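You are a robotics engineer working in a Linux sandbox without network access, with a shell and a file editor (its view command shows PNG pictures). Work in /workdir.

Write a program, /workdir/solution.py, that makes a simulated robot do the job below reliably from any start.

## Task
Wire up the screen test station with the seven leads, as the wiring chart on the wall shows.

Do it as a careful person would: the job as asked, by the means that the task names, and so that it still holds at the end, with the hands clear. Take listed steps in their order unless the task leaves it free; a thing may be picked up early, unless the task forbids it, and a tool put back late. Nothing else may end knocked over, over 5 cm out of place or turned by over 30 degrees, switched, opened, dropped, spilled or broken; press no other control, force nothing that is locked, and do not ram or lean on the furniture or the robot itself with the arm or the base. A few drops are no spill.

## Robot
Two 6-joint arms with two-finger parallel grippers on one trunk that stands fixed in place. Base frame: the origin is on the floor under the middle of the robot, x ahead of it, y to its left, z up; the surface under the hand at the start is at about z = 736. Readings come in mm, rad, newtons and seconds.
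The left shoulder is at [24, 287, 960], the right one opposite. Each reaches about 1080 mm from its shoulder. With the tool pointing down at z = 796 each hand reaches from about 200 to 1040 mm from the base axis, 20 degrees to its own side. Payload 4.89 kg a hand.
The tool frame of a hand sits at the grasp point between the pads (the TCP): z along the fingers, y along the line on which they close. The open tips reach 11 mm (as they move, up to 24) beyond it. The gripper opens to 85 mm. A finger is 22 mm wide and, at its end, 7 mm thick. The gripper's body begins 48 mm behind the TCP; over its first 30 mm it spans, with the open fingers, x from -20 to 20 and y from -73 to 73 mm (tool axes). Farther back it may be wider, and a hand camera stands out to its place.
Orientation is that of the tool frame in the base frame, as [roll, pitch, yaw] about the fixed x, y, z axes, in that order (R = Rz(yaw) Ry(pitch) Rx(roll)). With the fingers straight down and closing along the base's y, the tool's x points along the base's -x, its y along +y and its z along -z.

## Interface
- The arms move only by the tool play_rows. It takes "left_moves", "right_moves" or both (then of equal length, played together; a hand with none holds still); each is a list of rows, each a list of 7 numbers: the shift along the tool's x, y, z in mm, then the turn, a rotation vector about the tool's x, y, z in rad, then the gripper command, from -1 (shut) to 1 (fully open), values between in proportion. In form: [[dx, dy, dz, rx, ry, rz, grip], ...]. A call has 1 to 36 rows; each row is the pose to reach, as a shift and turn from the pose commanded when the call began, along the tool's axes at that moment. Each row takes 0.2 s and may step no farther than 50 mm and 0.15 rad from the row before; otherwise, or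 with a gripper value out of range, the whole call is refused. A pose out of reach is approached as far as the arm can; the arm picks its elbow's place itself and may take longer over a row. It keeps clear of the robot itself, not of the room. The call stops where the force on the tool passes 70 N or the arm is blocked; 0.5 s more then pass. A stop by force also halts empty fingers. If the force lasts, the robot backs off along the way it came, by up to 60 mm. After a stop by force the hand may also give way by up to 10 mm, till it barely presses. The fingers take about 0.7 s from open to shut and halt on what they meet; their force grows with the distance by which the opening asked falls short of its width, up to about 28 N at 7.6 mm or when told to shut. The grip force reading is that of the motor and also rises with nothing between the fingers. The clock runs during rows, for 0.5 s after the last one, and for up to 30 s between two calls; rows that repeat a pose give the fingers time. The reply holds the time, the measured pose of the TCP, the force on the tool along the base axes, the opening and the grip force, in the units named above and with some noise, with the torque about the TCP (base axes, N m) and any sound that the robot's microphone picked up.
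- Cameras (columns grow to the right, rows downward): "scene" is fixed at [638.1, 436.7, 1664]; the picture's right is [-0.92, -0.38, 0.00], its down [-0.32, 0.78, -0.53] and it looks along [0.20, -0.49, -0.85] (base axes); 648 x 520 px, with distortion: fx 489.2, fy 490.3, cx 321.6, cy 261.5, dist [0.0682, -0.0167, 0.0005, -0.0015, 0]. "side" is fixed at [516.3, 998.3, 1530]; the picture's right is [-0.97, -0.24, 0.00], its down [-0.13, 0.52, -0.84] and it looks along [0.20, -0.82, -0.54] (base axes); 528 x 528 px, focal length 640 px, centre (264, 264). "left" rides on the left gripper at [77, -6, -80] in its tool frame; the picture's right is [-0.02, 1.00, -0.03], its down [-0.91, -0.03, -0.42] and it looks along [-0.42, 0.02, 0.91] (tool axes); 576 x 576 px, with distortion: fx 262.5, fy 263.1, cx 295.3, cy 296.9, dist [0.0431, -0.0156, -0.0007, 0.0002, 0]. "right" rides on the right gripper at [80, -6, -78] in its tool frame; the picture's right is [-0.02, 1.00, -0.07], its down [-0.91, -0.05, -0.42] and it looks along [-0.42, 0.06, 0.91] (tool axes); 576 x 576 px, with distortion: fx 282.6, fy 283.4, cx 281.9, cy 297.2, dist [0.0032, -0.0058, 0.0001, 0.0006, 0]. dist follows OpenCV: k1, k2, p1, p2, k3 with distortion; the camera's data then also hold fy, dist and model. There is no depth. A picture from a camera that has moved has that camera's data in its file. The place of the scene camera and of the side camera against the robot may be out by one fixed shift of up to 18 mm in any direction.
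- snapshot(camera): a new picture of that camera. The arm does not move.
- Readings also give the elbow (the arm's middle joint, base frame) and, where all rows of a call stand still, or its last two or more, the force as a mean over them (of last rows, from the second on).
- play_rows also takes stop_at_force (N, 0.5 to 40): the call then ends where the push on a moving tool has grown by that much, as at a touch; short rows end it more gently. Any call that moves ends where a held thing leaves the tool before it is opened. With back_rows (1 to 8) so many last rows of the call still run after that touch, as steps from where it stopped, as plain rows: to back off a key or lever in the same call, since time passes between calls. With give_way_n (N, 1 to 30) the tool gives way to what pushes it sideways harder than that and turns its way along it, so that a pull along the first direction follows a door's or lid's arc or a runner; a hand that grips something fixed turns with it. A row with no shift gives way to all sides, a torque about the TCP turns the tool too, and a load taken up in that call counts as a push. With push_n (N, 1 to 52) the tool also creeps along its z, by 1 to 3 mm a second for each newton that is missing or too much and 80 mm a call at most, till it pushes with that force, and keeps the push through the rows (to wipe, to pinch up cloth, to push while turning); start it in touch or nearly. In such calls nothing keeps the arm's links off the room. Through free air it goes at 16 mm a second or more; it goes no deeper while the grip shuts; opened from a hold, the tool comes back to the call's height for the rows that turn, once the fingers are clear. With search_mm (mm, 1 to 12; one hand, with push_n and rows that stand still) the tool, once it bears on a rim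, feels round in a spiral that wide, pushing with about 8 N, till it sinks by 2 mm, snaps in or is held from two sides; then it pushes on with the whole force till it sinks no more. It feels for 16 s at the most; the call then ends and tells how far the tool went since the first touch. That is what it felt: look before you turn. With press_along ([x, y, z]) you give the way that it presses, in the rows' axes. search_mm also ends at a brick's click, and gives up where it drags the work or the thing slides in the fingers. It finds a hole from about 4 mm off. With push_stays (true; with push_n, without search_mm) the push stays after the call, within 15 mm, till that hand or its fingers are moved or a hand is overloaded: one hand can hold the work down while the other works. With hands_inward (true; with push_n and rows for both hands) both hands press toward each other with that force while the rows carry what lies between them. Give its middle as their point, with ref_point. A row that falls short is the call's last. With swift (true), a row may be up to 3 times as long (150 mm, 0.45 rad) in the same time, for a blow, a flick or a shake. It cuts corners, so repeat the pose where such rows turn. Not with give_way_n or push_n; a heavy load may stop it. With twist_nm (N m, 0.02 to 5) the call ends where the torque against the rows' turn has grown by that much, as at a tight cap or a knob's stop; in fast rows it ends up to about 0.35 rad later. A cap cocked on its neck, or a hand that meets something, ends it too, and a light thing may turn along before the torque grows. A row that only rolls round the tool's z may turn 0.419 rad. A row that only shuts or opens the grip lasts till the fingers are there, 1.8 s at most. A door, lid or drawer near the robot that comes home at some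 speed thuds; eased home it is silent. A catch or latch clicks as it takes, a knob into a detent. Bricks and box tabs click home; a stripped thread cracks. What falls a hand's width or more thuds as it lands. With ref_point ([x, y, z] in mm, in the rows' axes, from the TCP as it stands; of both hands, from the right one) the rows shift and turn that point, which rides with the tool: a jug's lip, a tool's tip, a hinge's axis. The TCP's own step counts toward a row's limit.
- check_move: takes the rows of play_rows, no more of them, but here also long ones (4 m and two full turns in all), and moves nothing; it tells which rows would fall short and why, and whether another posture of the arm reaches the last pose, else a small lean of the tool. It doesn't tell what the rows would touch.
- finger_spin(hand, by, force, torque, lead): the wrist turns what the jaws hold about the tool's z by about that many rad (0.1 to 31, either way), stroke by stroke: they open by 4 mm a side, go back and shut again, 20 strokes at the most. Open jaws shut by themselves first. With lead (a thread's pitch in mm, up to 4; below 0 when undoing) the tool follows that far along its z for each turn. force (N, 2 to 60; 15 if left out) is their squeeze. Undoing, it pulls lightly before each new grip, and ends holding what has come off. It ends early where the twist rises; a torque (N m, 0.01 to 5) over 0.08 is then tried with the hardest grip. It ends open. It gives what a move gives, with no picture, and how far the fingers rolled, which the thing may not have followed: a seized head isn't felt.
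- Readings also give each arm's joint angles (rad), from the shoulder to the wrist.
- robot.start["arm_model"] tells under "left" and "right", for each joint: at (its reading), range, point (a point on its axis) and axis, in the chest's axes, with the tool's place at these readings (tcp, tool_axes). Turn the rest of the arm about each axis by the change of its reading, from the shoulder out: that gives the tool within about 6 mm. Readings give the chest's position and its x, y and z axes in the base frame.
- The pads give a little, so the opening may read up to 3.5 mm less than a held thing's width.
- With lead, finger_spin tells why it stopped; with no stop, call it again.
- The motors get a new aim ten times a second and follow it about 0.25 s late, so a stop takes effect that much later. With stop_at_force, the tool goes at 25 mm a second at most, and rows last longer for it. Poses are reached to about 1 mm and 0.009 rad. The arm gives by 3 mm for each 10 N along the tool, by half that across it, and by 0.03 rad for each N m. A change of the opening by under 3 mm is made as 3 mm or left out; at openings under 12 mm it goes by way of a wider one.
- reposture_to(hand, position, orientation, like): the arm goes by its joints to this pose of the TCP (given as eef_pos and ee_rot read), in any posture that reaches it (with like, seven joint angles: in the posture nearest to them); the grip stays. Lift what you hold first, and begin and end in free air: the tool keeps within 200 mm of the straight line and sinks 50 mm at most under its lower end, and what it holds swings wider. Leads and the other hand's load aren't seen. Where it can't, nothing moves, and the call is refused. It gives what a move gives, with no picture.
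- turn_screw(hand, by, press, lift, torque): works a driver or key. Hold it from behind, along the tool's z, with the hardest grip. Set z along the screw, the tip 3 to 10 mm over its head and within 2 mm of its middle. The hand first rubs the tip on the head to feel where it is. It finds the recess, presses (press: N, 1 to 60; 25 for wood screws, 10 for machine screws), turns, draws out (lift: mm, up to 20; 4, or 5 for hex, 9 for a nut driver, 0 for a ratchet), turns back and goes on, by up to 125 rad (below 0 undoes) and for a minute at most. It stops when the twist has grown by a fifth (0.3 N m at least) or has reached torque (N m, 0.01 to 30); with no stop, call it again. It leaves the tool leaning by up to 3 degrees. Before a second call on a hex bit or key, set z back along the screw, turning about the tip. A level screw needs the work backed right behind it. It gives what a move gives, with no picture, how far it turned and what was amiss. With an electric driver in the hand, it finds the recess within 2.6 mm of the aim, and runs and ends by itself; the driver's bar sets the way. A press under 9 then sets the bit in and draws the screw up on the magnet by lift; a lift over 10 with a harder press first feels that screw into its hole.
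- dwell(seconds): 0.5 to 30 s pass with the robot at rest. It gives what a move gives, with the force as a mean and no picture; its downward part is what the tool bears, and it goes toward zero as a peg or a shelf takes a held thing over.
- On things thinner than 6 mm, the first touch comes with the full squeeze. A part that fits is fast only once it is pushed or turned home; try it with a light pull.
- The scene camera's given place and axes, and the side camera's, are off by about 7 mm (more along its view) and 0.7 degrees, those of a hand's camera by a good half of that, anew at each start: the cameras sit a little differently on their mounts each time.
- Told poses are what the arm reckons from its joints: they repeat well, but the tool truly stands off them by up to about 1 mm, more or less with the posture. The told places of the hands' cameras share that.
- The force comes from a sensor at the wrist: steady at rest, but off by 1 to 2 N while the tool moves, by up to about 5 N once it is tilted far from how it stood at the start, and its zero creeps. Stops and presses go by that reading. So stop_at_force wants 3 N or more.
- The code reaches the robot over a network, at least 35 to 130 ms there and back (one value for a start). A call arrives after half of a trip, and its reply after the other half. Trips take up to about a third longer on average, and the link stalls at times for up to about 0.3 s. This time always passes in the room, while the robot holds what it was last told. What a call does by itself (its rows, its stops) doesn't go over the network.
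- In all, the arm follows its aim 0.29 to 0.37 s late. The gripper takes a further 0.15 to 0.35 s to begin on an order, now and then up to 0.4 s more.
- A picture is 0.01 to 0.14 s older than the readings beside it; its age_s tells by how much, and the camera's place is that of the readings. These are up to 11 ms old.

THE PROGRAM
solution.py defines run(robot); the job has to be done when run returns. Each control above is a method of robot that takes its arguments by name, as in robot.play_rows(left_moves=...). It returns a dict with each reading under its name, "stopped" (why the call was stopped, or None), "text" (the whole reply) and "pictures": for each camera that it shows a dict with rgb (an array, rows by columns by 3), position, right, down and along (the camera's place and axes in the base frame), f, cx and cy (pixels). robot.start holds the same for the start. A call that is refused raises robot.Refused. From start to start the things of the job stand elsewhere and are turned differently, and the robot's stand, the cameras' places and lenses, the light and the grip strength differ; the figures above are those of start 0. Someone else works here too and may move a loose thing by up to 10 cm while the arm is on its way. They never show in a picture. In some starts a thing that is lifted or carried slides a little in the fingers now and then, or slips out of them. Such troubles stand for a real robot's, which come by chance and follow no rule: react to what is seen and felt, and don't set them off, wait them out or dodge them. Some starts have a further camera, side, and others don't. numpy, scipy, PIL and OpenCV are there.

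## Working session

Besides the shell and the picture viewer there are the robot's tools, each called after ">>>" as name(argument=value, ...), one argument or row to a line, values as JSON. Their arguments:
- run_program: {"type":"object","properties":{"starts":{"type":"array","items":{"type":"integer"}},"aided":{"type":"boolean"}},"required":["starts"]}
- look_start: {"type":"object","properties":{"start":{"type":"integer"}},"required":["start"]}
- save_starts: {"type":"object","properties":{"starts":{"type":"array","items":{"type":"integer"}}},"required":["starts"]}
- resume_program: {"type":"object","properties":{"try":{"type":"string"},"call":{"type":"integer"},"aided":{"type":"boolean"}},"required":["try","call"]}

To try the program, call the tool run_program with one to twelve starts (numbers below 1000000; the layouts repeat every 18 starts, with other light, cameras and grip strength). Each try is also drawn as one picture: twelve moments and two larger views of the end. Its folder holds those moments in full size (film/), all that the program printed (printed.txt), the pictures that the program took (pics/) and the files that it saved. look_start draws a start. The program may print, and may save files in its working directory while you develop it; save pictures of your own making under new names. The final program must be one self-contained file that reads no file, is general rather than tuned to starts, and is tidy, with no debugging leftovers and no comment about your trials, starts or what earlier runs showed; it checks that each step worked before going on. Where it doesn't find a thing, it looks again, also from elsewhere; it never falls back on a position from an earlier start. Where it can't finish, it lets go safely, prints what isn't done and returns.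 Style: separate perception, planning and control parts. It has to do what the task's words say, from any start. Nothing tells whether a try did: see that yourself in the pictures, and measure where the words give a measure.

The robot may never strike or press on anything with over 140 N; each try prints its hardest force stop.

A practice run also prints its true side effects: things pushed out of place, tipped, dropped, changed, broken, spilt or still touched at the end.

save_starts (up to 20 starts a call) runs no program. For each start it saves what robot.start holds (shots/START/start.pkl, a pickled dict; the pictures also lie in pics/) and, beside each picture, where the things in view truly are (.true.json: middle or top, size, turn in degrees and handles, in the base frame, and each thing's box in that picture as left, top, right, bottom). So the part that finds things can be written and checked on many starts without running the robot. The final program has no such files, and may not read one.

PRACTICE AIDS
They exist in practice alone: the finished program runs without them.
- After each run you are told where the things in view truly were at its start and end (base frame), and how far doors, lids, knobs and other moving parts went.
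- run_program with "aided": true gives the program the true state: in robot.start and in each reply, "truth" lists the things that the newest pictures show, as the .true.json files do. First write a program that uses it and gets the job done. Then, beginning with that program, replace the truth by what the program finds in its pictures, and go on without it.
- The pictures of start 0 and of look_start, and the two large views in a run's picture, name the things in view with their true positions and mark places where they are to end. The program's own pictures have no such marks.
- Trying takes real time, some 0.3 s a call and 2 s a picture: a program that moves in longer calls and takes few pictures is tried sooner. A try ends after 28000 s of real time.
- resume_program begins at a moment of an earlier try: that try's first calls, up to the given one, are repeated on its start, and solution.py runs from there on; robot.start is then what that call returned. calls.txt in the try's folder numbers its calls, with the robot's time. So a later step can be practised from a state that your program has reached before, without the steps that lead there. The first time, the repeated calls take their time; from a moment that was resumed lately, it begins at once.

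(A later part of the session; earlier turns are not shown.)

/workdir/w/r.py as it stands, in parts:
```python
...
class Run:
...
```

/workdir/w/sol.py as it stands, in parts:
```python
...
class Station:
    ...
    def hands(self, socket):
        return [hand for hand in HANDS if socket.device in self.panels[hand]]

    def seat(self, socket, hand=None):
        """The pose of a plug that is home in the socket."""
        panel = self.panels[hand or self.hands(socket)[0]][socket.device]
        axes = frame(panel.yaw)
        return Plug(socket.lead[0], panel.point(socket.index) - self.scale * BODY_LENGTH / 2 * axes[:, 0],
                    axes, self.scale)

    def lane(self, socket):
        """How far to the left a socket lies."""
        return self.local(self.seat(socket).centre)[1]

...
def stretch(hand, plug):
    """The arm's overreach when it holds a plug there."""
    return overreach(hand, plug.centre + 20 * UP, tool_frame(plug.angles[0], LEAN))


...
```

View /workdir/w/o.png

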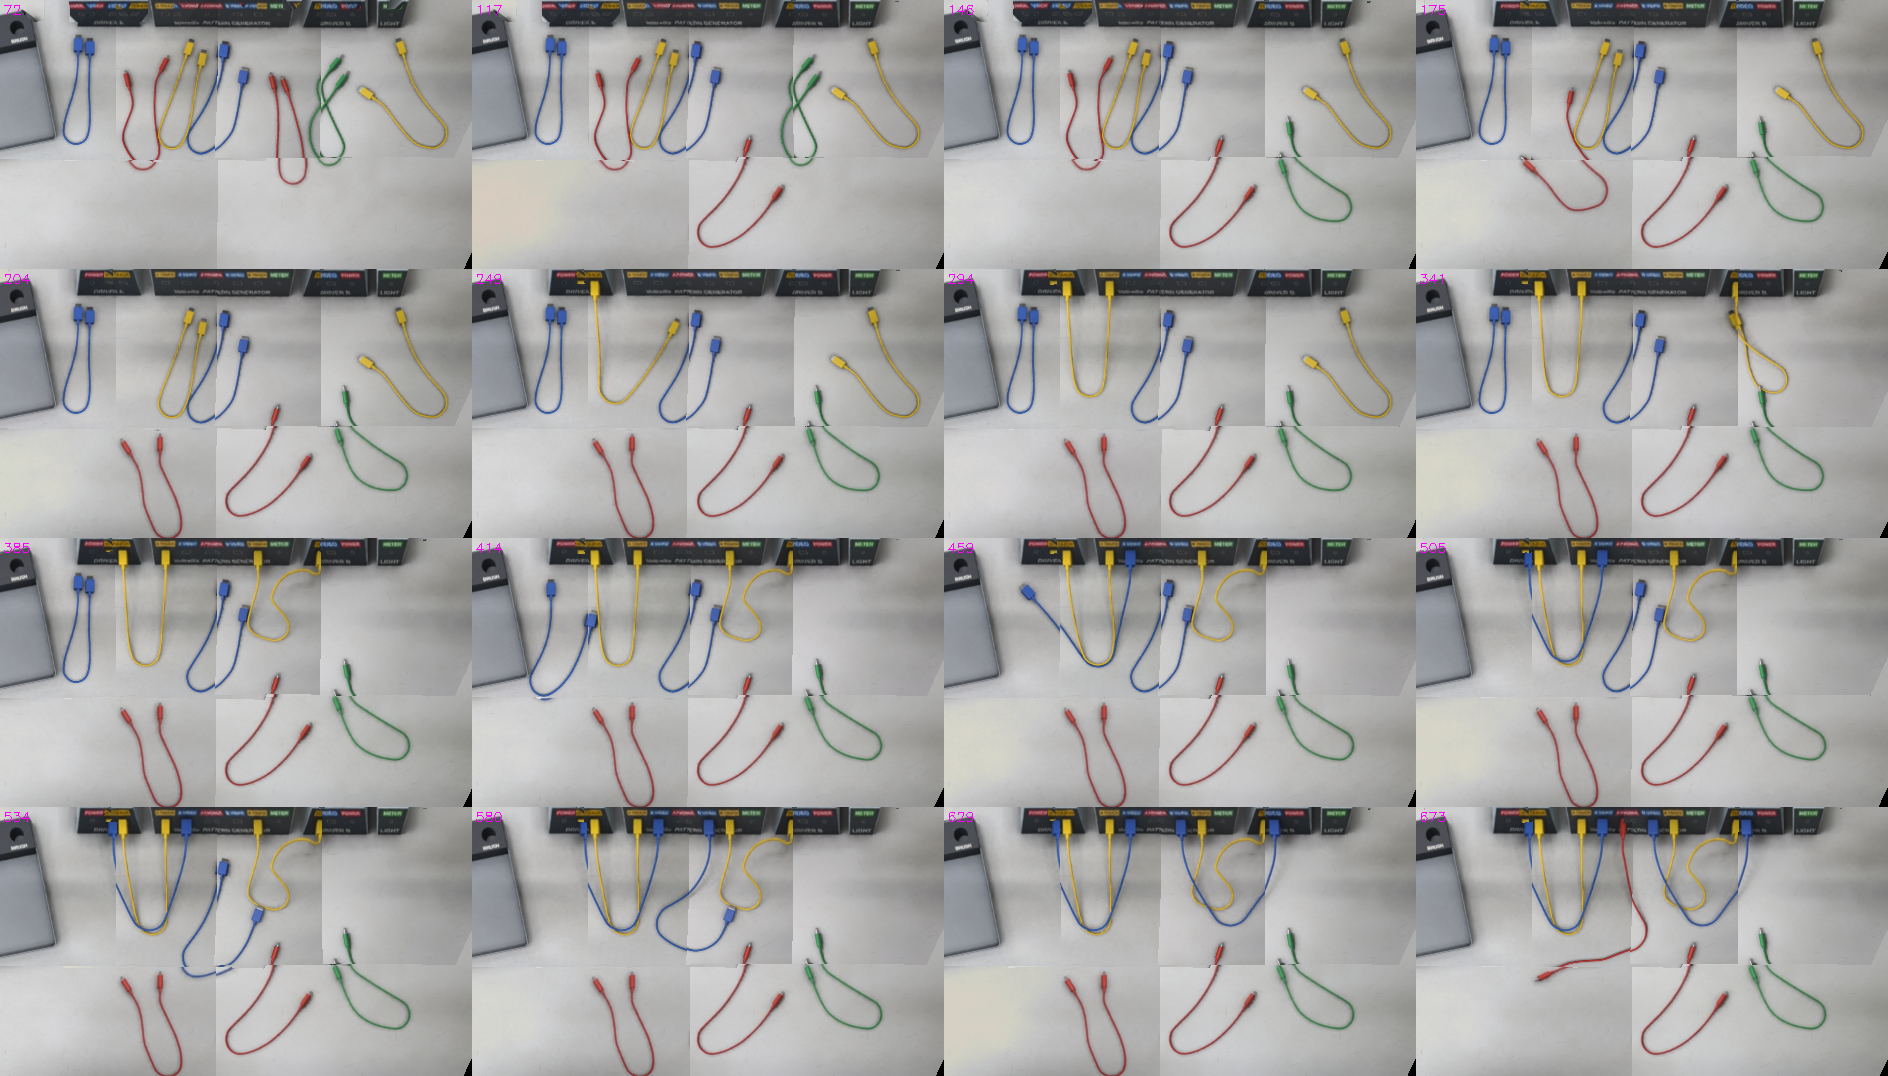

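```bash
cd /workdir && python3 w/r.py m 9/0 720 1150; awk -F'[][ ]' '$2>=996 && $2<=1112' runs/009_start0/debug.txt | grep -v "gaps\|FILLED" | cut -c1-220
```

```text
[996 1541s] survey 1 gm(-171,-275,-97|91) extra []
[996 1541s] STEP ('green', 'meter') [-171.4 -275.6    7. ] -> light meter left
[1002 1551s] guess [-169.9 -275.8    5.5] [-97.5  -0.    0. ] 0.98 0.97
[1002 1551s] grasps [(0, 58.3), (0, 67.0), (1, 48.8), (1, 52.4), (2, 38.3), (2, 43.3), (3, 55.4), (3, 59.7), (4, 41.0), (4, 43.8), (5, 10.4), (5, 16.2), (6, 3.3), (6, 3.9), (7, 3.5), (7, 4.2), (8, 6.6), (8, 7.3), (9, 6.1
[1002 1551s] plug [-170.3 -275.1    6.2] [-98.8   2.3   0. ] 0.95 hold 6 False 3.3
[1004 1555s] settle green dz 0.93 [-99.    2.8   0. ] 0.991 0.93
[1005 1559s] down [ 0.5  0.3 -0.2] [ 0.2 -0.6  0.1] opening 14.9/15.0
[1006 1560s] held [-35.6  -3.4  22.5] width 3.1/11.5 False
[1007 1564s] park [-220.  -343.3    0. ] 67.19999 94 0.0
[1025 1590s] survey 1 gm(-226,-333,-119|93) extra []
[1025 1590s] STEP ('green', 'meter') [-226.  -333.1    7. ] -> light meter right
[1031 1598s] guess [-226.8 -333.2    5.5] [-120.   -0.    0.] 0.94 0.97
[1031 1598s] grasps [(0, 3.0), (0, 6.6), (1, 3.4), (1, 6.3), (2, 3.9), (2, 5.3), (3, 4.0), (3, 6.8), (4, 5.0), (4, 6.4), (5, 3.1), (5, 3.8), (6, 3.3), (6, 3.9), (7, 3.5), (7, 4.2), (8, 3.7), (8, 4.3), (9, 3.9), (9, 4.5),
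[1031 1598s] plug [-226.2 -333.     5.1] [-117.9   -0.7    0. ] 0.91 hold 0 False 3.0
[1033 1602s] settle green dz 0.16 [-118.2   -0.5    0. ] 0.987 0.88
[1034 1605s] down [-0.   0.5 -0.3] [-1.   0.2 -0.2] opening 18.0/18.3
[1035 1607s] held [ 2.9 -0.3 19.7] width 11.5/11.4 False
[1036 1610s] park [-206.  -373.3    0. ] 31.962795 53 0.0
[1054 1641s] survey 1 gm(-201,-370,-97|89) extra []
[1054 1641s] STEP ('green', 'meter') [-201.2 -370.8    7. ] -> light meter right
[1060 1651s] guess [-201.9 -370.9    5.5] [-97.5  -0.    0. ] 0.92 0.96
[1060 1651s] grasps [(0, 0.0), (0, 6.5), (1, 0.4), (1, 4.8), (2, 0.9), (2, 4.5), (3, 4.0), (3, 9.1), (4, 5.0), (4, 7.8), (5, 3.1), (5, 3.8), (6, 3.3), (6, 3.9), (7, 3.5), (7, 4.2), (8, 3.7), (8, 4.3), (9, 3.9), (9, 4.5),
[1060 1651s] plug [-201.9 -370.7    4.7] [-100.8   -0.5   -0. ] 0.92 hold 0 True 0.0
[1062 1656s] settle green dz -0.51 [-101.2    1.1   -0. ] 0.988 0.91
[1063 1659s] down [-0.3 -0.2 -0.2] [-0.6  0.1  0.8] opening 18.7/18.3
[1064 1660s] held [-2.7  0.1 21.9] width 11.5/11.5 True
[1065 1664s] park [-162.  -387.3    0. ] 32.362797 97 0.0
[1067 1672s]    >> stopped in row 13 (right hand): the force on the tool changed by as much as was asked; the commanded pose now lies on the row's line, as far along as the tool got [-1.2  0.4  0.4] ['heard: snap']
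[1083 1693s] survey 1 gm(-160,-385,-59|89) extra []
[1083 1693s] STEP ('green', 'meter') [-160.  -385.6    7. ] -> light meter right
[1089 1703s] guess [-159.7 -386.7    5.5] [-60.  -0.   0.] 0.93 0.98
[1089 1703s] grasps [(0, 0.0), (0, 2.1), (1, 0.4), (1, 2.6), (2, 0.9), (2, 3.0), (3, 4.0), (3, 6.1), (4, 5.0), (4, 5.7), (5, 3.1), (5, 3.8), (6, 3.3), (6, 3.9), (7, 3.5), (7, 4.2), (8, 3.7), (8, 4.3), (9, 3.9), (9, 4.5),
[1089 1703s] plug [-160.2 -386.     5.4] [-63.1  -1.   -0. ] 0.94 hold 0 True 0.0
[1091 1707s] settle green dz 0.13 [-63.3  -0.3  -0. ] 0.988 0.93
[1092 1710s] down [ 0.3  0.3 -0.4] [-1.6 -0.2  1.4] opening 18.5/18.3
[1093 1712s] held [-3.2 -0.4 21.9] width 11.3/11.5 True
[1094 1715s] park [-206.  -373.3    0. ] 31.962795 60 0.0
[1096 1722s]    >> stopped in row 13 (right hand): the force on the tool changed by as much as was asked; the commanded pose now lies on the row's line, as far along as the tool got [-1.1  0.1  0.6] ['heard: snap']
[1112 1744s] survey 1 gm(-205,-375,-59|91) extra []
[1112 1744s] STEP ('green', 'meter') [-205.4 -375.9    7. ] -> light meter right
```

View /workdir/w/o.png

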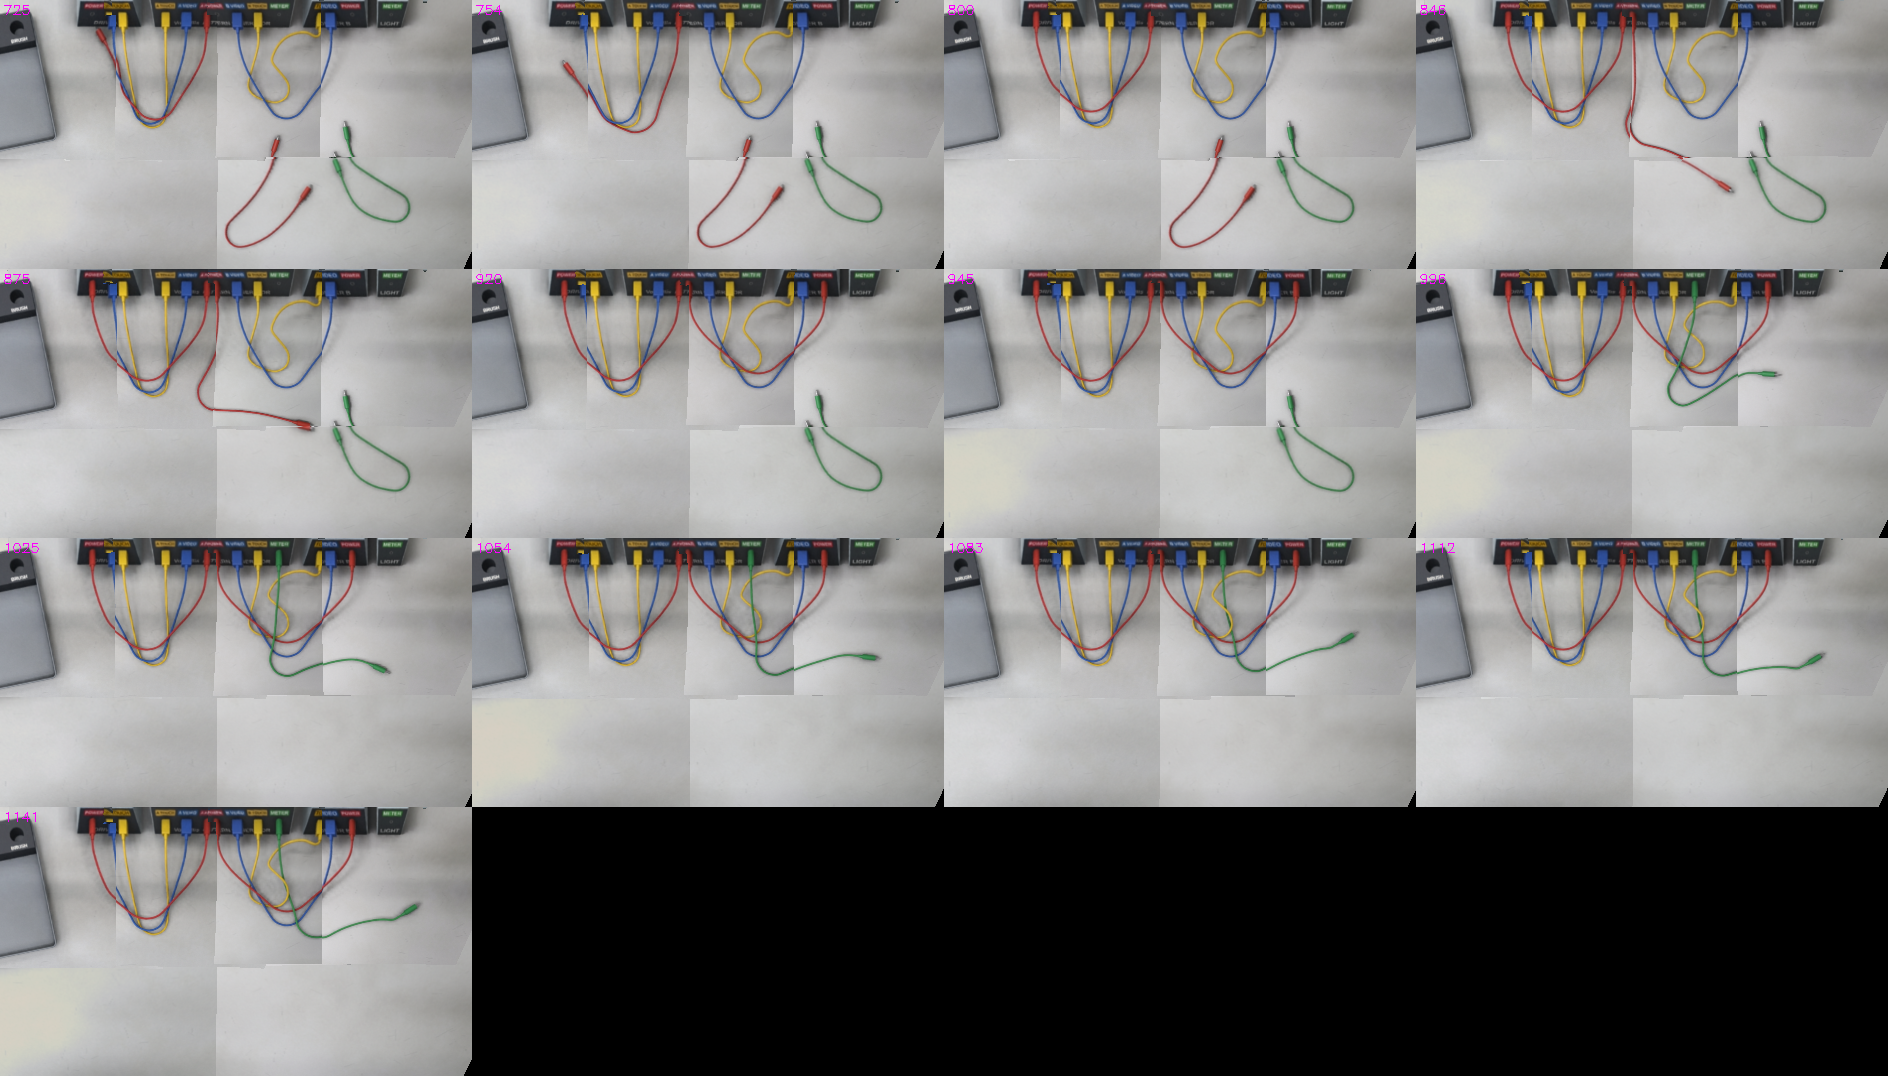

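```bash
cd /workdir && for s in 0 1 2 3 4 5; do grep -h "calib\|sightings\|^.*light meter 0" runs/009_start$s/debug.txt | cut -c1-330; done; cd w; python3 -c "
from r import *
for s in range(6):
    R=Run('9/%d'%s); st=R.st
    print(s,[(round(st.lane(k)),[round(float(stretch(h,st.seat(k,h)))) for h in st.hands(k)]) for k in st.sockets])
"
```

```text
[31 35s] calib 79 rms 0.37 0.17 [-0.5  2.6  0.8  0.   0.2  0.2] 0.991 [(array([847.5, 212. , 776.6]), -3.29), (array([831.8, -27.2, 776.2]), -3.82)]
[31 35s] sightings [5, 9, 12, 12, 11, 9, 7, 6, 3, 2]
[38 45s] light meter 0.59 Panel(name='light meter', middle=array([ 832., -400.,  754.]), yaw=-4.0, scale=1.0)
[59 70s] calib 78 rms 0.47 0.2 [ 4.7 -3.5  2.6 -0.2 -0.3  0.3] 0.993 [(array([831.3, -27.2, 775.5]), -4.0), (array([ 814.4, -266.6,  775.7]), -4.08), (array([1566.5, -829.3,   -9. ]), -4.08)]
[59 70s] sightings [2, 3, 4, 6, 8, 9, 11, 11, 10, 10, 0]
[31 35s] calib 84 rms 0.46 0.17 [-1.5  1.6 -1.3 -0.1  0.2 -0.2] 0.983 [(array([860.3, 187.9, 787.7]), -4.51), (array([840.1, -51.3, 787.4]), -4.9)]
[31 35s] sightings [9, 10, 12, 13, 11, 9, 8, 4, 3, 2]
[38 45s] light meter 0.3 Panel(name='light meter', middle=array([ 856., -432.,  745.]), yaw=-6.0, scale=1.0)
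[59 70s] calib 76 rms 0.45 0.2 [-0.3 -3.5  1.7 -0.1  0.1 -0. ] 0.982 [(array([840.1, -51.5, 786.8]), -5.01), (array([ 819. , -290.2,  787.1]), -5.36), (array([ 868.3, -439.1,  740.9]), -5.36)]
[59 70s] sightings [2, 3, 4, 5, 8, 10, 11, 11, 10, 8, 0]
[31 36s] calib 83 rms 0.41 0.2 [-1.5  2.1 -2.2 -0.2  0.1 -0.3] 0.969 [(array([826.6, 284.4, 787.9]), 0.32), (array([825.6,  44.7, 787.7]), -0.25)]
[31 36s] sightings [7, 9, 10, 13, 12, 9, 8, 7, 3, 2]
[38 46s] light meter 0.9 Panel(name='light meter', middle=array([ 828., -304.,  784.]), yaw=0.0, scale=1.0)
[59 72s] calib 80 rms 0.46 0.17 [-4.8 -0.2 -1.7  0.3 -0.1  0. ] 0.972 [(array([825.6,  46.1, 786.2]), -0.47), (array([ 823.5, -194.1,  786.4]), -0.63), (array([ 839.4, -327.1,  793.7]), -0.63)]
[59 72s] sightings [2, 3, 3, 7, 8, 9, 10, 12, 11, 10, 1]
[31 35s] calib 88 rms 0.45 0.15 [-1.9  2.8  6.1 -0.3  0.1 -0.3] 1.015 [(array([865.1, 284.5, 772.3]), 4.6), (array([883.6,  45.5, 772.1]), 4.43)]
[31 35s] sightings [8, 10, 10, 13, 12, 10, 8, 7, 4, 3]
[38 45s] light meter 0.78 Panel(name='light meter', middle=array([ 916., -308.,  775.]), yaw=4.0, scale=1.0)
[59 70s] calib 87 rms 0.49 0.17 [-0.1 -5.2 -1.2  0.1 -0.2 -0.2] 1.015 [(array([883.6,  44.7, 772.8]), 4.16), (array([ 900.9, -194.4,  773. ]), 3.85), (array([ 910. , -309.4,  772.7]), 3.85)]
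[59 70s] sightings [2, 2, 4, 7, 8, 10, 12, 13, 11, 9, 5]
[31 34s] calib 80 rms 0.41 0.15 [-0.9 -0.2 -9.5 -0.1 -0.4 -0.1] 0.98 [(array([774.3, 228.3, 777.9]), 3.48), (array([787.2, -11.2, 777.9]), 3.13)]
[31 34s] sightings [8, 9, 10, 12, 11, 9, 7, 5, 4, 2]
[38 44s] light meter 0.8 Panel(name='light meter', middle=array([ 804., -368.,  778.]), yaw=2.0, scale=1.0)
[59 68s] calib 78 rms 0.42 0.17 [-0.6  2.   3.4  0.4  0.3  0. ] 0.979 [(array([787.3, -11.9, 776.3]), 2.96), (array([ 799.1, -251.1,  776.8]), 2.62), (array([ 805.8, -366.2,  776.4]), 2.62)]
[59 68s] sightings [2, 2, 3, 6, 8, 9, 10, 12, 10, 7, 5]
[31 37s] calib 87 rms 0.41 0.13 [ 4.3  0.2  0.6 -0.1 -0.1 -0.1] 0.965 [(array([813.9, 258.9, 777.7]), -1.74), (array([804.8,  19.3, 777.7]), -2.17)]
[31 37s] sightings [9, 10, 11, 13, 12, 9, 8, 7, 3, 2]
[38 48s] light meter 0.55 Panel(name='light meter', middle=array([ 788., -340.,  778.]), yaw=-2.0, scale=1.0)
[59 73s] calib 80 rms 0.47 0.2 [1.5 0.3 7.  0.1 0.1 0.1] 0.966 [(array([804.4,  18.9, 776.8]), -2.29), (array([ 794.4, -220.6,  777.4]), -2.56), (array([ 790.2, -335.7,  777.2]), -2.56)]
[59 73s] sightings [2, 3, 3, 7, 8, 8, 9, 12, 10, 9, 5]
0 [(279, [-153]), (240, [-146]), (200, [-136]), (119, [-111, -14]), (79, [-96, -39]), (40, [-80, -63]), (0, [-61, -85]), (-40, [-42, -107]), (-79, [-21, -127]), (-119, [2, -145]), (-200, [-177]), (-240, [-190]), (-280, [-200]), (-751, [786])]
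1 [(279, [-133]), (240, [-125]), (201, [-116]), (118, [-90, -18]), (79, [-75, -42]), (39, [-59, -66]), (0, [-41, -88]), (-39, [-21, -108]), (-79, [-1, -128]), (-118, [21, -145]), (-200, [-176]), (-240, [-188]), (-279, [-199]), (-384, [-155])]
2 [(278, [-187]), (240, [-181]), (201, [-172]), (116, [-148, 18]), (78, [-134, -7]), (39, [-118, -30]), (0, [-100, -53]), (-39, [-81, -74]), (-78, [-61, -94]), (-116, [-39, -113]), (-200, [-148]), (-239, [-161]), (-278, [-173]), (-372, [-174])]
3 [(280, [-153]), (240, [-144]), (199, [-132]), (122, [-104, 54]), (81, [-87, 32]), (41, [-68, 11]), (0, [-48, -8]), (-41, [-26, -26]), (-81, [-3, -42]), (-122, [22, -57]), (-200, [-80]), (-240, [-89]), (-281, [-97]), (-356, [-104])]
4 [(279, [-232]), (240, [-219]), (201, [-204]), (118, [-168, -57]), (78, [-148, -79]), (39, [-127, -100]), (0, [-104, -120]), (-39, [-80, -138]), (-78, [-54, -154]), (-118, [-28, -169]), (-201, [-194]), (-240, [-203]), (-279, [-209]), (-355, [-215])]
5 [(278, [-196]), (240, [-190]), (201, [-181]), (116, [-156, -13]), (77, [-142, -38]), (39, [-125, -62]), (0, [-108, -85]), (-39, [-89, -107]), (-77, [-68, -128]), (-116, [-46, -147]), (-201, [-184]), (-240, [-197]), (-279, [-209]), (-355, [-226])]
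```

```bash
cd /workdir && ls runs/008_start0 runs | head -60; for s in 0 1 2 4; do grep -h "sightings\|^.*light meter 0" runs/008_start$s/debug.txt | cut -c1-330; done; python3 w/r.py p 9/1 33 59
```

```text
runs:
002_start0
003_start0
004_start1
004_start18
004_start2
004_start3
004_start4
004_start5
004_start6
004_start7
004_start8
005_start0
005_start3
005_start7
005_start8
006_start0
007_start0
008_start0
008_start1
008_start2
008_start4
009_start0
009_start1
009_start2
009_start3
009_start4
009_start5

runs/008_start0:
calls.txt
debug.txt
film
film.png
log.pkl
pics
printed.txt
solution.py
[31 35s] sightings [6, 9, 12, 12, 11, 8, 7, 6, 3, 2]
[38 44s] light meter 0.82 Panel(name='light meter', middle=array([ 808., -384.,  778.]), yaw=-4.0, scale=1.0)
[59 69s] sightings [2, 4, 4, 7, 8, 9, 11, 11, 10, 10, 4]
[31 34s] sightings [10, 10, 12, 12, 11, 9, 7, 4, 3, 2]
[38 43s] light meter 0.85 Panel(name='light meter', middle=array([ 820., -412.,  781.]), yaw=-6.0, scale=1.0)
[59 66s] sightings [2, 3, 4, 5, 8, 9, 11, 11, 10, 9, 5]
[31 37s] sightings [8, 9, 11, 13, 11, 9, 8, 6, 3, 2]
[38 46s] light meter 0.89 Panel(name='light meter', middle=array([ 824., -304.,  787.]), yaw=0.0, scale=1.0)
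[59 72s] sightings [2, 3, 3, 7, 8, 9, 10, 12, 11, 10, 5]
[31 34s] sightings [8, 8, 9, 12, 10, 8, 7, 5, 3, 2]
[38 44s] light meter 0.86 Panel(name='light meter', middle=array([ 804., -368.,  778.]), yaw=2.0, scale=1.0)
[59 68s] sightings [1, 2, 3, 6, 8, 9, 10, 12, 10, 9, 5]
```

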